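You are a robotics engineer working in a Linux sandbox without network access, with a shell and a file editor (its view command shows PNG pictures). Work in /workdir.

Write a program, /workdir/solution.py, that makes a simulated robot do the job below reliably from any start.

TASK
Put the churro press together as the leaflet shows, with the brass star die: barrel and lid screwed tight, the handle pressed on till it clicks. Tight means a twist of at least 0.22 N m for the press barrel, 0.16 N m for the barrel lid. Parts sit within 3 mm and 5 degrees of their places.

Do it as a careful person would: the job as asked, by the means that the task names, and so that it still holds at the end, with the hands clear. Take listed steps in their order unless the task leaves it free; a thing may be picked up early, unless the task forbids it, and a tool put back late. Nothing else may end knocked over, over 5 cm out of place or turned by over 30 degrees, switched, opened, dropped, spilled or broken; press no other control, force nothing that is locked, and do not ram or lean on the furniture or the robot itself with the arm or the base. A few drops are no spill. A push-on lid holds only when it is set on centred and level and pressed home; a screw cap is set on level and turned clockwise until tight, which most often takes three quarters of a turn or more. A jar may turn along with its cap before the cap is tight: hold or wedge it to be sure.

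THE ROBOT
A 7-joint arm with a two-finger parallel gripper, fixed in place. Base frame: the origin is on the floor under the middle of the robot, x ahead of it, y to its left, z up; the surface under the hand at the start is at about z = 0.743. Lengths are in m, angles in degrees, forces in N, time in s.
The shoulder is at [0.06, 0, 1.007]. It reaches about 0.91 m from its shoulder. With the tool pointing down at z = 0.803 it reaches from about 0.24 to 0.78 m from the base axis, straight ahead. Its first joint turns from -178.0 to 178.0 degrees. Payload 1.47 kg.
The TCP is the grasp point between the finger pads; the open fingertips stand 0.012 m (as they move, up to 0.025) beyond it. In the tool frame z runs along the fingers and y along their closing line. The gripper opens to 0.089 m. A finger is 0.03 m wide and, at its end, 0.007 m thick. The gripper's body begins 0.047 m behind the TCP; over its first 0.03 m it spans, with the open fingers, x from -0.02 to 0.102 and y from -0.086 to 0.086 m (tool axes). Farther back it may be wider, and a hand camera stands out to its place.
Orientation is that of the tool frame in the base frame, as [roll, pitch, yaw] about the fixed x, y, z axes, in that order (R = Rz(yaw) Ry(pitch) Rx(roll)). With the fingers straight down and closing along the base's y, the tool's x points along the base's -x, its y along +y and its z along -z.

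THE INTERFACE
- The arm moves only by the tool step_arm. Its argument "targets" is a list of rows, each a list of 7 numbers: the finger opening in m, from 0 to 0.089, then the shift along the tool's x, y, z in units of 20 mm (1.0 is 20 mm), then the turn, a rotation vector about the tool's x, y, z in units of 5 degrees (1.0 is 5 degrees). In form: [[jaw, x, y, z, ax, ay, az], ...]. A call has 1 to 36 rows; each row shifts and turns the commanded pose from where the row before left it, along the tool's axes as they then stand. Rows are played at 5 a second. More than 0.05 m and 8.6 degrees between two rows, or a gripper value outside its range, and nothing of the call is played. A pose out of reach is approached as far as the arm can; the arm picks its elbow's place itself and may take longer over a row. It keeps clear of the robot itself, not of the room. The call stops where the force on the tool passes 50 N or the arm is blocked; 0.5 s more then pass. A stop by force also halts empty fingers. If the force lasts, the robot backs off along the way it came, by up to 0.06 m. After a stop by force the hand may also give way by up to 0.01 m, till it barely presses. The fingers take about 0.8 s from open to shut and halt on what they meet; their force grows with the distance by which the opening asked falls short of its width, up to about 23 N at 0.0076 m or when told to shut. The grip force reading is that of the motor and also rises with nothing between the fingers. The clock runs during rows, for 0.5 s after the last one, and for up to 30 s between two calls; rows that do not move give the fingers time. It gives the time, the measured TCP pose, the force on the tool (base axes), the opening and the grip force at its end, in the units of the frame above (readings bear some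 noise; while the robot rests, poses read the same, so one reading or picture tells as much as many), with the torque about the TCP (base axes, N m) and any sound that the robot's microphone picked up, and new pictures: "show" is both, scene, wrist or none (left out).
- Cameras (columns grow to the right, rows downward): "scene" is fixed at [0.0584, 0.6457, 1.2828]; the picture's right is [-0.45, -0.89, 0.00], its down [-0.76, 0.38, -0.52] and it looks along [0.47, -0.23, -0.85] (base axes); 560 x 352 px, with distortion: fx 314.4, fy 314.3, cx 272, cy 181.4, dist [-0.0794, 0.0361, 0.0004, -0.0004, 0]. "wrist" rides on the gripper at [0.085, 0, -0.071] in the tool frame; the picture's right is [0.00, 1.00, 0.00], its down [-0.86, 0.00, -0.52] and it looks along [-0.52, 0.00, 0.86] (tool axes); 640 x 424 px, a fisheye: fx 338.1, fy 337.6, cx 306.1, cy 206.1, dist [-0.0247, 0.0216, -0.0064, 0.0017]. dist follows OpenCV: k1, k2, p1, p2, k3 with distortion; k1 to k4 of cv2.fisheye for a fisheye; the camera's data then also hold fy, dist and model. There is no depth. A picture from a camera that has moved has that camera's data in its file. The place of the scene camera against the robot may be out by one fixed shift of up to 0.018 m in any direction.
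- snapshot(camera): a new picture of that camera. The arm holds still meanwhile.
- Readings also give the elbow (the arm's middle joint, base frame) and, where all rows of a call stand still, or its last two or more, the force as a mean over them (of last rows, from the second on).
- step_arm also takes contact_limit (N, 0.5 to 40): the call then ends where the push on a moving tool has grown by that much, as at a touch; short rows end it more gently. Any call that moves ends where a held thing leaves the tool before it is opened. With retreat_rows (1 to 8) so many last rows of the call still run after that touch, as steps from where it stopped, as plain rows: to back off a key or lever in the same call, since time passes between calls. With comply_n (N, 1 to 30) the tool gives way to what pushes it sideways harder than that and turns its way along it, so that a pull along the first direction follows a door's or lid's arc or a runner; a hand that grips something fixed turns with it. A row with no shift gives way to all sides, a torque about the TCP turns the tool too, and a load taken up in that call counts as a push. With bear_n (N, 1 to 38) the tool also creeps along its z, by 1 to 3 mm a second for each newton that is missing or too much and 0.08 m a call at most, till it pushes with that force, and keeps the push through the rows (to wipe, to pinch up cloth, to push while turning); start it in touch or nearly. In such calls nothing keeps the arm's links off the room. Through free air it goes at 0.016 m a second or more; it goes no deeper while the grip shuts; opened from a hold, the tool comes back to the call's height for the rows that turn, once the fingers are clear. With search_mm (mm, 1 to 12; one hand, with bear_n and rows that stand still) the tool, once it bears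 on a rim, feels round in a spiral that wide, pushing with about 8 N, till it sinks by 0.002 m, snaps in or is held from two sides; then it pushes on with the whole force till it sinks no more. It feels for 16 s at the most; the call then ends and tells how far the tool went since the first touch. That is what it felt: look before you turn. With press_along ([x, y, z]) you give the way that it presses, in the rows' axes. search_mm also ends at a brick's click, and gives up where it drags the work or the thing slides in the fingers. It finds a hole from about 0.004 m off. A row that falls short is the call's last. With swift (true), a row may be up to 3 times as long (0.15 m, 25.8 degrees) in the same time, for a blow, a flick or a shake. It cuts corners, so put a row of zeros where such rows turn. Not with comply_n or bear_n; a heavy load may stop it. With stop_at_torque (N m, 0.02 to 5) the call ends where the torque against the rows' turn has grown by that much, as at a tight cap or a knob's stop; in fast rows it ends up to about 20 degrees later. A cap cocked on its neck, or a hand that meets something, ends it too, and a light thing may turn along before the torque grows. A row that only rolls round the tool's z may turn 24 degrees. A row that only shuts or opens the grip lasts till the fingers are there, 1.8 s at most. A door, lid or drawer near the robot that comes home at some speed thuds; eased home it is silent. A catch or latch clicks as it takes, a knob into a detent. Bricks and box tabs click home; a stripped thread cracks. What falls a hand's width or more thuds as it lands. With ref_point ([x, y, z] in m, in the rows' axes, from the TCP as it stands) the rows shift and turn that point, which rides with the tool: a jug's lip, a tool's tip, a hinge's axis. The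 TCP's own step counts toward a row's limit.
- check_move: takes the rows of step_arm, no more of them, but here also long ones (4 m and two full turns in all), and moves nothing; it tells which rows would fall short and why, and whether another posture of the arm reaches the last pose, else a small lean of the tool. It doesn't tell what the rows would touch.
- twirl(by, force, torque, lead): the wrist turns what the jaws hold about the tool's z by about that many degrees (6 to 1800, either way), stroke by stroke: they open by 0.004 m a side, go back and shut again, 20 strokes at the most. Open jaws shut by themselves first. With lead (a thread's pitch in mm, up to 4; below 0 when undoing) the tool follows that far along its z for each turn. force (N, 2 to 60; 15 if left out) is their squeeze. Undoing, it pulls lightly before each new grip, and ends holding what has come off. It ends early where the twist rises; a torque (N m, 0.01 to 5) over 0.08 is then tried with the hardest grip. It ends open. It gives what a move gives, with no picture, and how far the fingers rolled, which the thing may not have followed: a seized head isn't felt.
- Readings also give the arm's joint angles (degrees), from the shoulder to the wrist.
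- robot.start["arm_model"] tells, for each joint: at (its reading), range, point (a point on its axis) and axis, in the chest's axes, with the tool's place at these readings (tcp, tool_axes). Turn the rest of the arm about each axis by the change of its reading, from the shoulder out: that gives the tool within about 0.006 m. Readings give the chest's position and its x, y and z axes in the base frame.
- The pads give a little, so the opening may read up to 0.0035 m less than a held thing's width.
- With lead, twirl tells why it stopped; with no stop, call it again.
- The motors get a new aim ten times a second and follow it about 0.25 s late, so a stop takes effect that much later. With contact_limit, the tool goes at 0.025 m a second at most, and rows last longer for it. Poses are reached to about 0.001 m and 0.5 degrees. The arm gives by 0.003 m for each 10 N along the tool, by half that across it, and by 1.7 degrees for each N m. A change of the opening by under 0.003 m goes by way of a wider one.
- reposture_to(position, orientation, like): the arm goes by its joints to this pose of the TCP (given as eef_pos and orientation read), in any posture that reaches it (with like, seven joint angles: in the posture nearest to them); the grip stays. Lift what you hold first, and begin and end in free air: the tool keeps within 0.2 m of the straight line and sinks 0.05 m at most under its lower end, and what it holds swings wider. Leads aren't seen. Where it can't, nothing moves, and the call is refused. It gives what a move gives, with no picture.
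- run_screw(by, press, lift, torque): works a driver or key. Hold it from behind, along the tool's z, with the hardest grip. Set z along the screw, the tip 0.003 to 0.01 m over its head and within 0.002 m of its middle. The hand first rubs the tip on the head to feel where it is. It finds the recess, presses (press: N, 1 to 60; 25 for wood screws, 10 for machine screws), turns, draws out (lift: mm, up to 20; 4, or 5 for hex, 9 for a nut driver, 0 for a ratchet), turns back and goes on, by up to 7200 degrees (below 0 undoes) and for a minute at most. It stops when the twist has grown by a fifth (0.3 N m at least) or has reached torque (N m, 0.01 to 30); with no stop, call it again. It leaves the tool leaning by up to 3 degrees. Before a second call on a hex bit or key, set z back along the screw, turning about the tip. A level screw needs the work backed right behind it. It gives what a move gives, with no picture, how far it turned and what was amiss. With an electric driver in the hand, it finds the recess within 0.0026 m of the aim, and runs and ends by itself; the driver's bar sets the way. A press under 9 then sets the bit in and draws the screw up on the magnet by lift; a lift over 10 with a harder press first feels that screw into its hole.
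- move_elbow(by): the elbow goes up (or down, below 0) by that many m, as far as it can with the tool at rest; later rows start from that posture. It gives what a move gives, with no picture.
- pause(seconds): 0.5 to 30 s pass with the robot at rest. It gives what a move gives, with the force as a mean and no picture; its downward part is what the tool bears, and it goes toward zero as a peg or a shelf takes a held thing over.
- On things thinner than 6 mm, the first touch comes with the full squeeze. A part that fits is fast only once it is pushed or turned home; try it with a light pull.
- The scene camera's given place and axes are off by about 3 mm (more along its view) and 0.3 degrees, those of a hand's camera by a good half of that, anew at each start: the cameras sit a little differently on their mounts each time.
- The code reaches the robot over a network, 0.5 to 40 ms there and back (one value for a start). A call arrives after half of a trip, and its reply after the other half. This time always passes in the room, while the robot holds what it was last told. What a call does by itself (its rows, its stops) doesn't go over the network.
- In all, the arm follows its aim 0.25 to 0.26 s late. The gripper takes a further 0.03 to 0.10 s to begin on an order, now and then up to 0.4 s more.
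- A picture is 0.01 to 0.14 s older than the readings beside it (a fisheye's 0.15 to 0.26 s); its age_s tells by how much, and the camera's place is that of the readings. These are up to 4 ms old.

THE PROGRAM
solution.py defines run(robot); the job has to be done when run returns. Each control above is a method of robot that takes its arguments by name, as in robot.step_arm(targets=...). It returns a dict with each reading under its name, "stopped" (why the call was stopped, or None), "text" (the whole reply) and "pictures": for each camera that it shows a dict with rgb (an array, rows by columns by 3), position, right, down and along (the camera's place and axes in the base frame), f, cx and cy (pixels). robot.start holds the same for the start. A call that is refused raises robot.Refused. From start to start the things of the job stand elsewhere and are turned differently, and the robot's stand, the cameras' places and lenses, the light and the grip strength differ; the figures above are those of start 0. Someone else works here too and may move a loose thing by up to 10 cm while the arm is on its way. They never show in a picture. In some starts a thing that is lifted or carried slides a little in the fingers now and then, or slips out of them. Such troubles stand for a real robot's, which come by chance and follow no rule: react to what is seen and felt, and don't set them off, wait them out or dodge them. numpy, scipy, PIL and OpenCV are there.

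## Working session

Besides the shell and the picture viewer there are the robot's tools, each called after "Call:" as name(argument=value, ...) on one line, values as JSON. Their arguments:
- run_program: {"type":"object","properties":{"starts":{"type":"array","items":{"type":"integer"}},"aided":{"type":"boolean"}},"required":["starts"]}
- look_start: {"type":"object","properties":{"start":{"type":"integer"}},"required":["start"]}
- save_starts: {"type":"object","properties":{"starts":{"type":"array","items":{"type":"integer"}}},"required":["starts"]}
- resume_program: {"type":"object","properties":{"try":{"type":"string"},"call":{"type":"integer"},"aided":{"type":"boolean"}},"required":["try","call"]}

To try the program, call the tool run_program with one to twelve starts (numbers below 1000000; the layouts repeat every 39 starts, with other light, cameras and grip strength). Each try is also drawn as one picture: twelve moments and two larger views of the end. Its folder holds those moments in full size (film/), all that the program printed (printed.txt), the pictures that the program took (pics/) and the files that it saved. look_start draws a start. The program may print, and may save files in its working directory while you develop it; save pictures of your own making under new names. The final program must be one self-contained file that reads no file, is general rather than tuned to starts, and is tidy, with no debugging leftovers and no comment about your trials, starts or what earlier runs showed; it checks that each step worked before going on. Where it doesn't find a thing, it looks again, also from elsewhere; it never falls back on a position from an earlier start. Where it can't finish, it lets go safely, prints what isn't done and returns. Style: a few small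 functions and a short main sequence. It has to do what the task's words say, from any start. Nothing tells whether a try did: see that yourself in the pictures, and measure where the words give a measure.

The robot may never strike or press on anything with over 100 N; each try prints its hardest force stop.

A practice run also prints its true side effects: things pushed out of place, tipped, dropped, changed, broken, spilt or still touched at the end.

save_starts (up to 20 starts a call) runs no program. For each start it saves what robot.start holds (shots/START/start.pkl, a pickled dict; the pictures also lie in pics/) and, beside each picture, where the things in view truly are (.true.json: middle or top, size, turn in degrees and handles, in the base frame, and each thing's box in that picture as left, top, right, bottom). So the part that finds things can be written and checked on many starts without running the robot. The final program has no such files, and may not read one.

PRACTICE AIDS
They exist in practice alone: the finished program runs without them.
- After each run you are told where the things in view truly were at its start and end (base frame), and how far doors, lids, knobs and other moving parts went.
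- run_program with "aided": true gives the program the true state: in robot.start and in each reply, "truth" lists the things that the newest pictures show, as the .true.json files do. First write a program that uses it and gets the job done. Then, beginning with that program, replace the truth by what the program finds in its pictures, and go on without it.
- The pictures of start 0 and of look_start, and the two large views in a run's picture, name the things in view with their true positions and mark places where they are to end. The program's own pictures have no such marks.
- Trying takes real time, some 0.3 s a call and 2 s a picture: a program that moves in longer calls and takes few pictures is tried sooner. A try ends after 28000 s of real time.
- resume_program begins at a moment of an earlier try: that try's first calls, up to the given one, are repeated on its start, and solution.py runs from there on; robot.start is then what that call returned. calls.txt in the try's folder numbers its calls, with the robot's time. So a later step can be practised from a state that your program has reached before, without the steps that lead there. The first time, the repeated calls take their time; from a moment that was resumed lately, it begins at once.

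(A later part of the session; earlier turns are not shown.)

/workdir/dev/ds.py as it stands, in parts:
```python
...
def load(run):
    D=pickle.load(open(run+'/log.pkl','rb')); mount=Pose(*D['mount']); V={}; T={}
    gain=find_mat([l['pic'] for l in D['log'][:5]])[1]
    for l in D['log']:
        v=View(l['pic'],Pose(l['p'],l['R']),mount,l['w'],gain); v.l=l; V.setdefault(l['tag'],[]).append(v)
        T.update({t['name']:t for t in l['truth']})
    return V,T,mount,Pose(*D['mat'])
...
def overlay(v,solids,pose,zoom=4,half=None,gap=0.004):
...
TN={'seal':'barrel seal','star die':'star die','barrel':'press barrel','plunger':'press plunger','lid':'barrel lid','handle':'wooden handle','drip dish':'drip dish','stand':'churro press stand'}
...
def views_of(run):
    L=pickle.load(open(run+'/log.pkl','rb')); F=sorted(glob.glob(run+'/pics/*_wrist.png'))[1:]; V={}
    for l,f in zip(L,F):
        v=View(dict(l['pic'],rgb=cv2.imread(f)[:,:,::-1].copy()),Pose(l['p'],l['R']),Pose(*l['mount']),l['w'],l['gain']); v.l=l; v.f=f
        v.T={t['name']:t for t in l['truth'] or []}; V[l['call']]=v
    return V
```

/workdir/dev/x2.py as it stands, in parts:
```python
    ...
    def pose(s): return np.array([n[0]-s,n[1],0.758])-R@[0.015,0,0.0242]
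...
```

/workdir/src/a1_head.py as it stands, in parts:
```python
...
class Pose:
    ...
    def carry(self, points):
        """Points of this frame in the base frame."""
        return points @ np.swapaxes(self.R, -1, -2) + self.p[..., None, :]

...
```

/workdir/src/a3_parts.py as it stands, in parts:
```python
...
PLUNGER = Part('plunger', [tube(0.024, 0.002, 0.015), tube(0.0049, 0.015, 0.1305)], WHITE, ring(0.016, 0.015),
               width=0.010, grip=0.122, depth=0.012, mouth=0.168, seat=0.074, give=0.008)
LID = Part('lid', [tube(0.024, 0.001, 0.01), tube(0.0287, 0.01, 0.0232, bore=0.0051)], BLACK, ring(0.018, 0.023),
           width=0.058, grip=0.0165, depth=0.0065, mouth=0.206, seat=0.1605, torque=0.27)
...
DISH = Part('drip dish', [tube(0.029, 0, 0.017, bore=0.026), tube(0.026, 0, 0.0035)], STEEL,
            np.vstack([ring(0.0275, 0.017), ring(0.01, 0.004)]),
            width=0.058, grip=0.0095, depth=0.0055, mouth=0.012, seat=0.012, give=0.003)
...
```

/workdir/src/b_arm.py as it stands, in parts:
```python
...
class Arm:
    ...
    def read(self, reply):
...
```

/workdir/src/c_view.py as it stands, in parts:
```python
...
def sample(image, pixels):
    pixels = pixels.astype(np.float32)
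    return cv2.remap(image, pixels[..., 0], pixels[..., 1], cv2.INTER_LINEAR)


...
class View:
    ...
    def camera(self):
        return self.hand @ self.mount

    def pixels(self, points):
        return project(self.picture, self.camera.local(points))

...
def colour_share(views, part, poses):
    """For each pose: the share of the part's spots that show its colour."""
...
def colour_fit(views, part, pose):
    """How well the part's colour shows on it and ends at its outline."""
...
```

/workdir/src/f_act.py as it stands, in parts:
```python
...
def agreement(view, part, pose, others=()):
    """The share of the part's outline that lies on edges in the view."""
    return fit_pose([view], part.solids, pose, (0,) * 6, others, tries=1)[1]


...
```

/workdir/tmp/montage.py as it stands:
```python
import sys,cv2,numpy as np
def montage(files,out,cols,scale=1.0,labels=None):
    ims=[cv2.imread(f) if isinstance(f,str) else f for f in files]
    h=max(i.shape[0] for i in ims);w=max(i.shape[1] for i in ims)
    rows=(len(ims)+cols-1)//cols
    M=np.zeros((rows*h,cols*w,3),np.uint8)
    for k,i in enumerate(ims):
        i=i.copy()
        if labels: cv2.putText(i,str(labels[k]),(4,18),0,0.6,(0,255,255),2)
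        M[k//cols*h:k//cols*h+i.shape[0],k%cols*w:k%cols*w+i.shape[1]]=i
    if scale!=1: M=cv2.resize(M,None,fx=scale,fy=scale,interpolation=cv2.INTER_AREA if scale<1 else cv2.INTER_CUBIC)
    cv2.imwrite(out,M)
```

```bash
cd /workdir; cat dev/ds.py | head -80; python - <<'E'
import pickle
L=pickle.load(open('runs/020_start13/log.pkl','rb'))
print([(l['call'],round(l['w'],3)) for l in L])
E
grep -E "located|held" runs/020_start13/notes.txt | cut -c1-40
```

```text
import sys,glob,pickle,os,numpy as np,cv2
sys.path.insert(0,'/workdir/tmp')
from montage import montage
exec(''.join(open(f).read() for f in sorted(glob.glob('/workdir/src/*.py'))))
np.set_printoptions(precision=4,suppress=True,linewidth=200)
RUNS=sorted(glob.glob('/workdir/runs/01[45]_*'))
def load(run):
    D=pickle.load(open(run+'/log.pkl','rb')); mount=Pose(*D['mount']); V={}; T={}
    gain=find_mat([l['pic'] for l in D['log'][:5]])[1]
    for l in D['log']:
        v=View(l['pic'],Pose(l['p'],l['R']),mount,l['w'],gain); v.l=l; V.setdefault(l['tag'],[]).append(v)
        T.update({t['name']:t for t in l['truth']})
    return V,T,mount,Pose(*D['mat'])
def true_stand(T):
    s=T['churro press stand']; p=np.array([*s['centre'][:2],TABLE])+0.025*level(s['yaw']+90.0)
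    return Pose(p,turn(s['yaw']*UP))
def overlay(v,solids,pose,zoom=4,half=None,gap=0.004):
    P,_=outline(solids,pose.local(v.camera.p),gap); u=v.pixels(pose.carry(P))
    c=(u.min(0)+u.max(0))/2; h=half or int((u.max(0)-u.min(0)).max()/2+10)
    z=zoom if half else 440/(2*h)
    M=np.array([[z,0,(h-c[0])*z],[0,z,(h-c[1])*z]]); n=int(round(2*h*z))
    im=cv2.warpAffine(v.picture['rgb'][:,:,::-1].copy(),M,(n,n),flags=cv2.INTER_CUBIC)
    fr=sample(v.free,u[None])[0]>0.9
    for q,f in zip(u@M[:,:2].T+M[:,2],fr): cv2.circle(im,(int(q[0]*16),int(q[1]*16)),20,(255,255,0) if f else (255,0,255),-1,cv2.LINE_AA,4)
    return im
def use_given(V,m):
    for vs in V.values():
        for v in vs: v.hand=camera_pose(v.picture)@m.inverse()
def edge_report(items,span=0.004,minn=60):
    """items: (view, solids, pose). Hough over the two offsets of each edge."""
    acc={}; d=np.arange(-span,span+1e-9,0.0002); D1,D2=np.meshgrid(d,d,indexing='ij')
    for v,solids,pose in items:
        eye=pose.local(v.camera.p)
        for si,s in enumerate(solids):
            P,Tn=s.edges(eye,0.003)
            rays=P[:,None]+unit(eye-P)[:,None]*np.geomspace(0.0004,0.13,40)[:,None]
            ok=distance(solids,rays).min(1)>-0.0001; P,Tn=P[ok],Tn[ok]
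            if not len(P): continue
            W=pose.carry(P); u=v.pixels(W); n=unit(v.pixels(W+1e-5*Tn@pose.R.T)-u)[:,::-1]*[1,-1]
            G=np.stack([((v.pixels(W+e)-u)*n).sum(-1) for e in 1e-5*np.eye(3)],-1)/1e-5@pose.R
            st=np.arange(-16,16.01,0.25); S=v.edge_strength(u[:,None]+st[:,None]*n[:,None],n[:,None])
            pk=np.zeros_like(S); c=(S[:,1:-1]>S[:,:-2])&(S[:,1:-1]>=S[:,2:]); pk[:,1:-1]=c*S[:,1:-1]**2/(S[:,1:-1]**2+25)
            pk=ndimage.gaussian_filter1d(pk,2.0,axis=1)*5.0
            fr=sample(v.free,u[None])[0]>.9
            for p,t,g,row in zip(P[fr],Tn[fr],G[fr],pk[fr]):
                q=p-s.centre
                if s.bore is not None:
                    e1=unit(q*[1,1,0])
                    if abs(t[2])>.9: key=(si,'side',round(np.hypot(*q[:2]),4),0); e2=0*UP
                    else: key=(si,'ring',round(np.hypot(*q[:2]),4),round(p[2],4)); e2=UP
                else:
                    k=int(np.argmax(abs(t)))
                    if k==2: continue
                    j=1-k; e1=np.eye(3)[j]*np.sign(q[j]); e2=UP; key=(si,'xy'[j],round(abs(p[j]) if abs(s.centre[j])<1e-6 else p[j],4),round(p[2],4))
                a=acc.setdefault(key,[0,0]); a[0]=a[0]+np.interp(D1*(g@e1)+D2*(g@e2),st,row); a[1]+=1
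    for key,(A,n) in sorted(acc.items()):
        if n<minn: continue
        A=A/n; Z=A-2e3*D2**2; i,j=np.unravel_index(Z.argmax(),A.shape); c=len(d)//2; i0=A[:,c].argmax()
        print('  ',*key,'n',n,'now %.2f'%A[c,c],'| out %+.1f up %+.1f -> %.2f'%(d[i]*1e3,d[j]*1e3,A[i,j]),'| out only %+.1f -> %.2f'%(d[i0]*1e3,A[i0,c]))
def load_cal(run):
    V,T,m,mat=load(run); f='/workdir/tmp/cal_'+os.path.basename(run)+'.pkl'
    if not os.path.exists(f):
        s,q=fit_pose(V['cal']+V['survey'],STAND.solids,true_stand(T),(.002,.002,.0002,0,0,1),(),(.002,.002,.002,.15,.15,.15),tries=16)
        pickle.dump((m.p,m.R,s.p,s.R),open(f,'wb'))
    m.p,m.R,sp,sR=pickle.load(open(f,'rb'))
    return V,T,m,mat,Pose(sp,sR)

TN={'seal':'barrel seal','star die':'star die','barrel':'press barrel','plunger':'press plunger','lid':'barrel lid','handle':'wooden handle','drip dish':'drip dish','stand':'churro press stand'}
NOTES=[]
def note(*a): NOTES.append(a)
def views_of(run):
    L=pickle.load(open(run+'/log.pkl','rb')); F=sorted(glob.glob(run+'/pics/*_wrist.png'))[1:]; V={}
    for l,f in zip(L,F):
        v=View(dict(l['pic'],rgb=cv2.imread(f)[:,:,::-1].copy()),Pose(l['p'],l['R']),Pose(*l['mount']),l['w'],l['gain']); v.l=l; v.f=f
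        v.T={t['name']:t for t in l['truth'] or []}; V[l['call']]=v
    return V
[(4, 0.0), (7, 0.0), (10, 0.0), (13, 0.0), (16, 0.0), (21, 0.089), (26, 0.089), (31, 0.089), (54, 0.089), (59, 0.089), (64, 0.089), (69, 0.089), (74, 0.089), (79, 0.071), (98, 0.058), (114, 0.089), (119, 0.089), (124, 0.089), (129, 0.089), (134, 0.089), (139, 0.058), (163, 0.046), (179, 0.089), (184, 0.089), (190, 0.089), (195, 0.089), (200, 0.089), (205, 0.068), (229, 0.056), (245, 0.089), (250, 0.089), (354, 0.089), (359, 0.089), (425, 0.088), (430, 0.088), (435, 0.088), (440, 0.088), (445, 0.088), (450, 0.022), (470, 0.01), (486, 0.089), (491, 0.089), (496, 0.089), (502, 0.089), (507, 0.07), (531, 0.058), (547, 0.089), (552, 0.089), (589, 0.089), (594, 0.089), (599, 0.089), (604, 0.089), (609, 0.034), (633, 0.022), (646, 0.089), (651, 0.089), (656, 0.089), (661, 0.089), (666, 0.07), (691, 0.058), (707, 0.089), (712, 0.089), (740, 0.089), (746, 0.089)]
74 99s located seal 0.6251 [0.3858 0.368
79 103s located seal 0.5781 [0.3857 0.36
98 122s held seal 0.45 [0.4214 0.5725 0.
134 163s located star die 0.6691 [0.2067
139 168s located star die 0.3541 [0.2067
163 195s held star die 0.7784 [0.4223 0.
200 242s located barrel 0.4302 [0.2651 0
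205 247s located barrel 0.4317 [0.2652 0
229 271s held barrel 0.6443 [0.4225 0.57
445 532s located plunger 0.6318 [0.0814 
450 538s located plunger 0.7609 [0.0814 
470 561s held plunger 0.65 [0.4205 0.570
502 610s located lid 0.5425 [0.2963 0.52
507 616s located lid 0.559 [0.2963 0.521
531 642s held lid 0.6707 [0.4204 0.5733 
604 779s located handle 0.4867 [0.5013 0
609 788s located handle 0.4548 [0.5014 0
633 813s held handle 0.5288 [0.4230 0.57
661 855s located drip dish 0.7039 [0.449
666 860s located drip dish 0.6256 [0.449
691 892s held drip dish 0.5012 [0.3541 0
```

```bash
cd /workdir; cat > tmp/v1.py <<'E'
exec(open('dev/ds.py').read())
V=views_of('runs/020_start13')
def crop(v,name,half=0.065,n=400):
    c=np.array(v.T[TN[name]]['centre']); u=v.pixels(c[None])[0]; h=half/np.linalg.norm(v.camera.p-c)*338; z=n/2/h
    M=np.array([[z,0,(h-u[0])*z],[0,z,(h-u[1])*z]])
    return cv2.warpAffine(v.picture['rgb'][:,:,::-1].copy(),M,(n,n),flags=cv2.INTER_CUBIC)
ims=[crop(V[c],n,h) for c,n,h in [(195,'barrel',.07),(200,'barrel',.07),(229,'barrel',.08),(604,'handle',.055),(633,'handle',.055),(651,'handle',.055),(531,'lid',.04),(691,'drip dish',.04)]]
cv2.imwrite('tmp/o.png',np.vstack([np.hstack(ims[:4]),np.hstack(ims[4:])]))
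E
python tmp/v1.py
```

```text
(no output)
```

View /workdir/tmp/o.png

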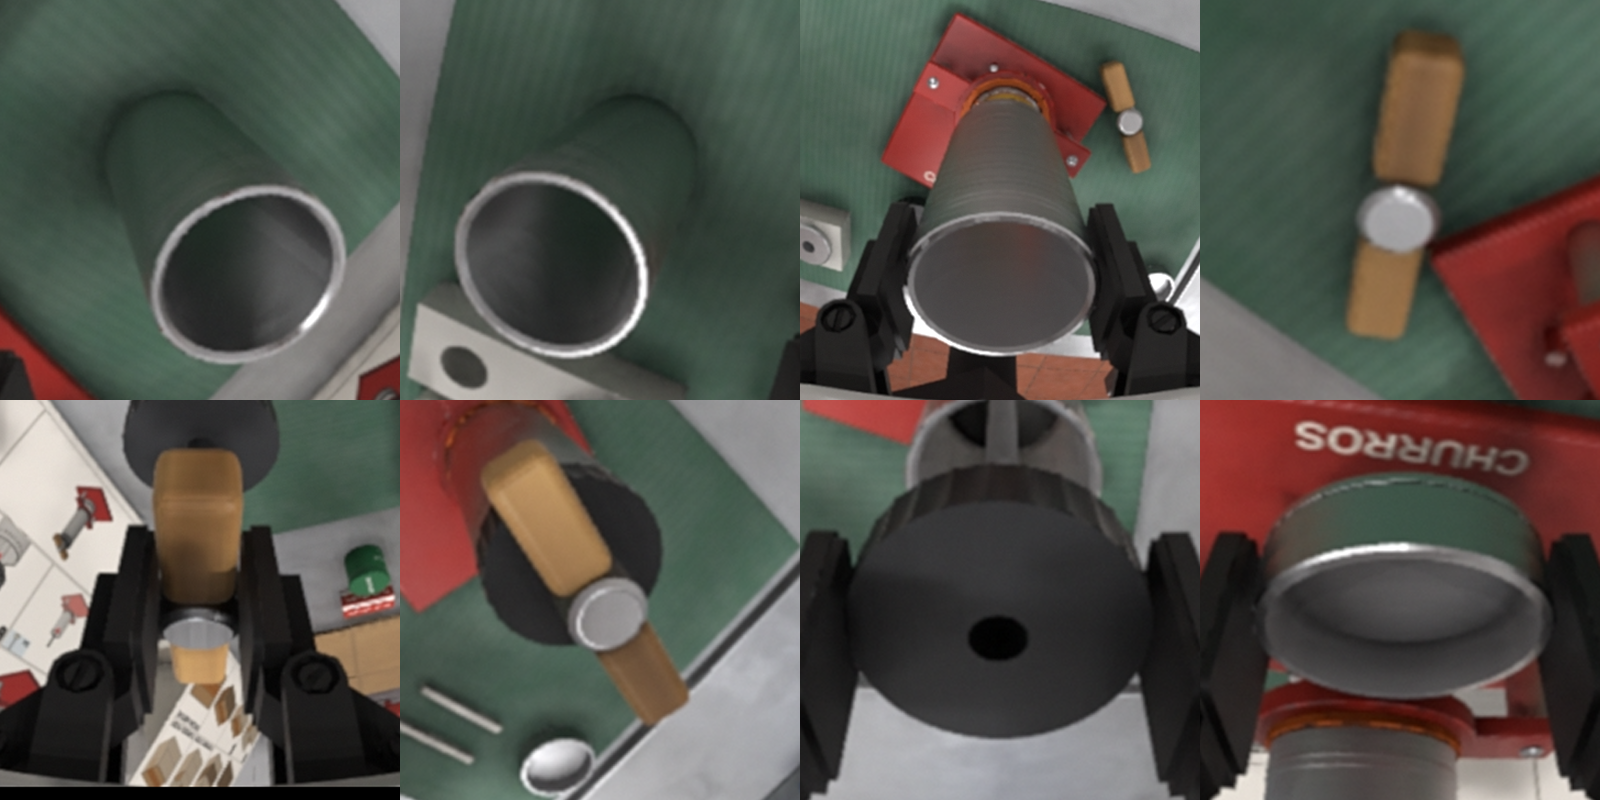

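```bash
cd /workdir; grep "inspect plunger" runs/*/notes.txt | cut -c1-140; grep -E "located (seal|plunger|lid|drip dish|star die) 0\.[01]" runs/0[12][089]*/notes.txt | cut -c1-150; grep -h "twist" runs/020_start0/notes.txt | head -1 | cut -c1-100; grep -c twist runs/019*/notes.txt runs/020*/notes.txt | tr '\n' ' '
```

```text
runs/017_start0/notes.txt:242 382s inspect plunger 0 [0.3768 0.4614 0.8169 t0.0 y43.6] err(-0.2 0.4 -0.1) T t0 y-156.0
runs/017_start30/notes.txt:212 330s inspect plunger 0 [0.6226 0.1844 0.8167 t0.0 y-0.3] err(-0.4 -0.6 -0.3) T t0 y-58.0
runs/018_start0/notes.txt:276 368s inspect plunger 0.2554 [0.3757 0.4609 0.8180 t0.0 y44.0] err(-0.3 -0.1 1.0) T t0 y-156.0
runs/018_start30/notes.txt:318 403s inspect plunger 0.3857 [0.6235 0.1843 0.8169 t0.0 y-1.2] err(0.5 0.3 -0.1) T t0 y-59.0
runs/019_start0/notes.txt:481 566s inspect plunger 0.3094 [0.3765 0.4621 0.8176 t0.0 y43.8] err(-0.5 1.1 0.6) T t0 y-156.0
runs/019_start4/notes.txt:380 461s inspect plunger 0.3931 [0.3656 0.4114 0.8165 t0.0 y49.0] err(-0.4 -0.6 -0.5) T t0 y-42.0
runs/019_start73/notes.txt:342 446s inspect plunger 0.4339 [0.4201 0.4917 0.8164 t0.0 y49.4] err(0.1 -0.3 -0.6) T t0 y113.0
runs/020_start0/notes.txt:462 604s inspect plunger 0.3463 [0.4379 0.4870 0.8182 t0.0 y49.6] err(-0.1 -1.0 1.2) T t0 y-151.0
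runs/020_start13/notes.txt:491 588s inspect plunger 0.4849 [0.4229 0.5716 0.8169 t0.0 y37.1] err(-0.1 -0.4 -0.1) T t0 y-92.0
runs/020_start42/notes.txt:424 522s inspect plunger 0.3863 [0.3918 0.5463 0.8163 t0.0 y43.7] err(-0.2 -0.7 -0.7) T t0 y-13.0
runs/020_start6/notes.txt:491 718s inspect plunger 0.2894 [0.5113 0.4916 0.8169 t0.0 y42.8] err(0.3 -0.4 -0.1) T t0 y-162.0
runs/020_start75/notes.txt:399 502s inspect plunger 0.3957 [0.3495 0.4559 0.8166 t0.0 y49.7] err(-0.5 -0.1 -0.4) T t0 y-69.0
runs/018_start0/notes.txt:534 763s located drip dish 0.02489 [0.1544 0.4527 0.7446 t3.6 y44.9] err(-256.1 -37.2 -9.9) T t0 y49.0
runs/018_start6/notes.txt:47 80s located seal 0.167 [0.5231 0.2999 0.7480 t0.0 y45.0] err(1.1 0.9 -3.0) T t0 y-51.0
runs/018_start6/notes.txt:103 154s located star die 0.1065 [0.2207 0.6015 0.7529 t61.7 y128.9] err(0.5 10.9 3.5) T t66 y-171.0
runs/018_start6/notes.txt:153 207s located star die 0.1184 [0.2155 0.5988 0.7537 t60.7 y128.9] err(-4.8 8.1 4.5) T t66 y-171.0
runs/018_start73/notes.txt:47 83s located seal 0.0333 [0.4817 0.2704 0.7498 t0.0 y45.0] err(1.7 3.4 -1.2) T t0 y-45.0
runs/018_start73/notes.txt:69 119s located seal 0.03079 [0.4792 0.2705 0.7493 t0.0 y45.0] err(-0.8 3.5 -1.7) T t0 y-45.0
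runs/018_start73/notes.txt:91 154s located seal 0.02363 [0.4814 0.2701 0.7495 t0.0 y45.0] err(1.4 3.1 -1.5) T t0 y-45.0
runs/019_start4/notes.txt:338 412s located plunger 0.155 [0.2554 0.7281 0.7394 t0.0 y45.0] err(-0.6 0.1 -0.6) T t0 y-46.0
runs/019_start73/notes.txt:354 463s located lid 0.1818 [0.6886 0.3535 0.7427 t0.0 y45.0] err(0.6 -0.5 0.2) T t0 y-39.0
runs/020_start42/notes.txt:710 966s located drip dish 0.07674 [0.1948 0.5653 0.7525 t15.1 y45.0] err(-192.8 17.8 -2.3) T t0 y15.0
runs/020_start42/notes.txt:741 1010s located drip dish 0.1698 [0.1963 0.5658 0.7536 t14.4 y45.1] err(-191.1 18.3 -1.2) T t0 y15.0
runs/020_start6/notes.txt:673 994s located drip dish 0.08058 [0.4273 0.3363 0.7430 t0.0 y45.0] err(0.3 0.3 0.5) T t0 y-28.0
runs/020_start75/notes.txt:48 73s located seal 0.008907 [0.3800 0.2874 0.7471 t5.6 y44.7] err(-55.9 -6.5 4.1) T t0 y-31.0
260 371s twirled barrel the twist at the wrist rose to the torque asked for 82.2 0.904 0.0698
runs/019_start0/notes.txt:6 runs/019_start4/notes.txt:4 runs/019_start6/notes.txt:0 runs/019_start73/notes.txt:4 runs/020_start0/notes.txt:6 runs/020_start13/notes.txt:6 runs/020_start42/notes.txt:4 runs/020_start6/notes.txt:4 runs/020_start73/notes.txt:0 runs/020_start75/notes.txt:5 
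```

```bash
cd /workdir; cat > tmp/v2.py <<'E'
exec(open('dev/ds.py').read())
ims=[]
for run,c,part,p in [('020_start6',673,DISH,(0.4273,0.3363,0.743)),('019_start73',354,LID,(0.6886,0.3535,0.7427)),('019_start4',338,PLUNGER,(0.2554,0.7281,0.7394))]:
    V=views_of('runs/'+run); v=V[c]; pose=Pose(np.array(p),np.eye(3))
    print(run,agreement(v,part,pose),colour_share([v],part,pose),colour_fit([v],part,pose))
    print(sample(v.rgb,v.pixels(pose.carry(part.spots))[None])[0].round()[::3].tolist())
    ims.append(cv2.resize(overlay(v,part.solids,pose),(440,440)))
cv2.imwrite('tmp/o.png',np.hstack(ims))
E
python tmp/v2.py
```

```text
020_start6 0.46878264283463195 [0.25] 0.25
[[89.0, 85.0, 84.0], [79.0, 71.0, 69.0], [80.0, 76.0, 75.0], [80.0, 76.0, 76.0], [49.0, 45.0, 44.0], [62.0, 59.0, 58.0], [63.0, 60.0, 60.0], [59.0, 56.0, 56.0]]
019_start73 0.4447717905749389 [0.5833] 0.5833333333333334
[[26.0, 24.0, 23.0], [24.0, 22.0, 21.0], [31.0, 29.0, 27.0], [27.0, 25.0, 23.0]]
019_start4 0.5283901645463348 [0.8333] 0.2612244897959184
[[145.0, 137.0, 128.0], [148.0, 140.0, 131.0], [154.0, 146.0, 136.0], [143.0, 135.0, 125.0]]
```

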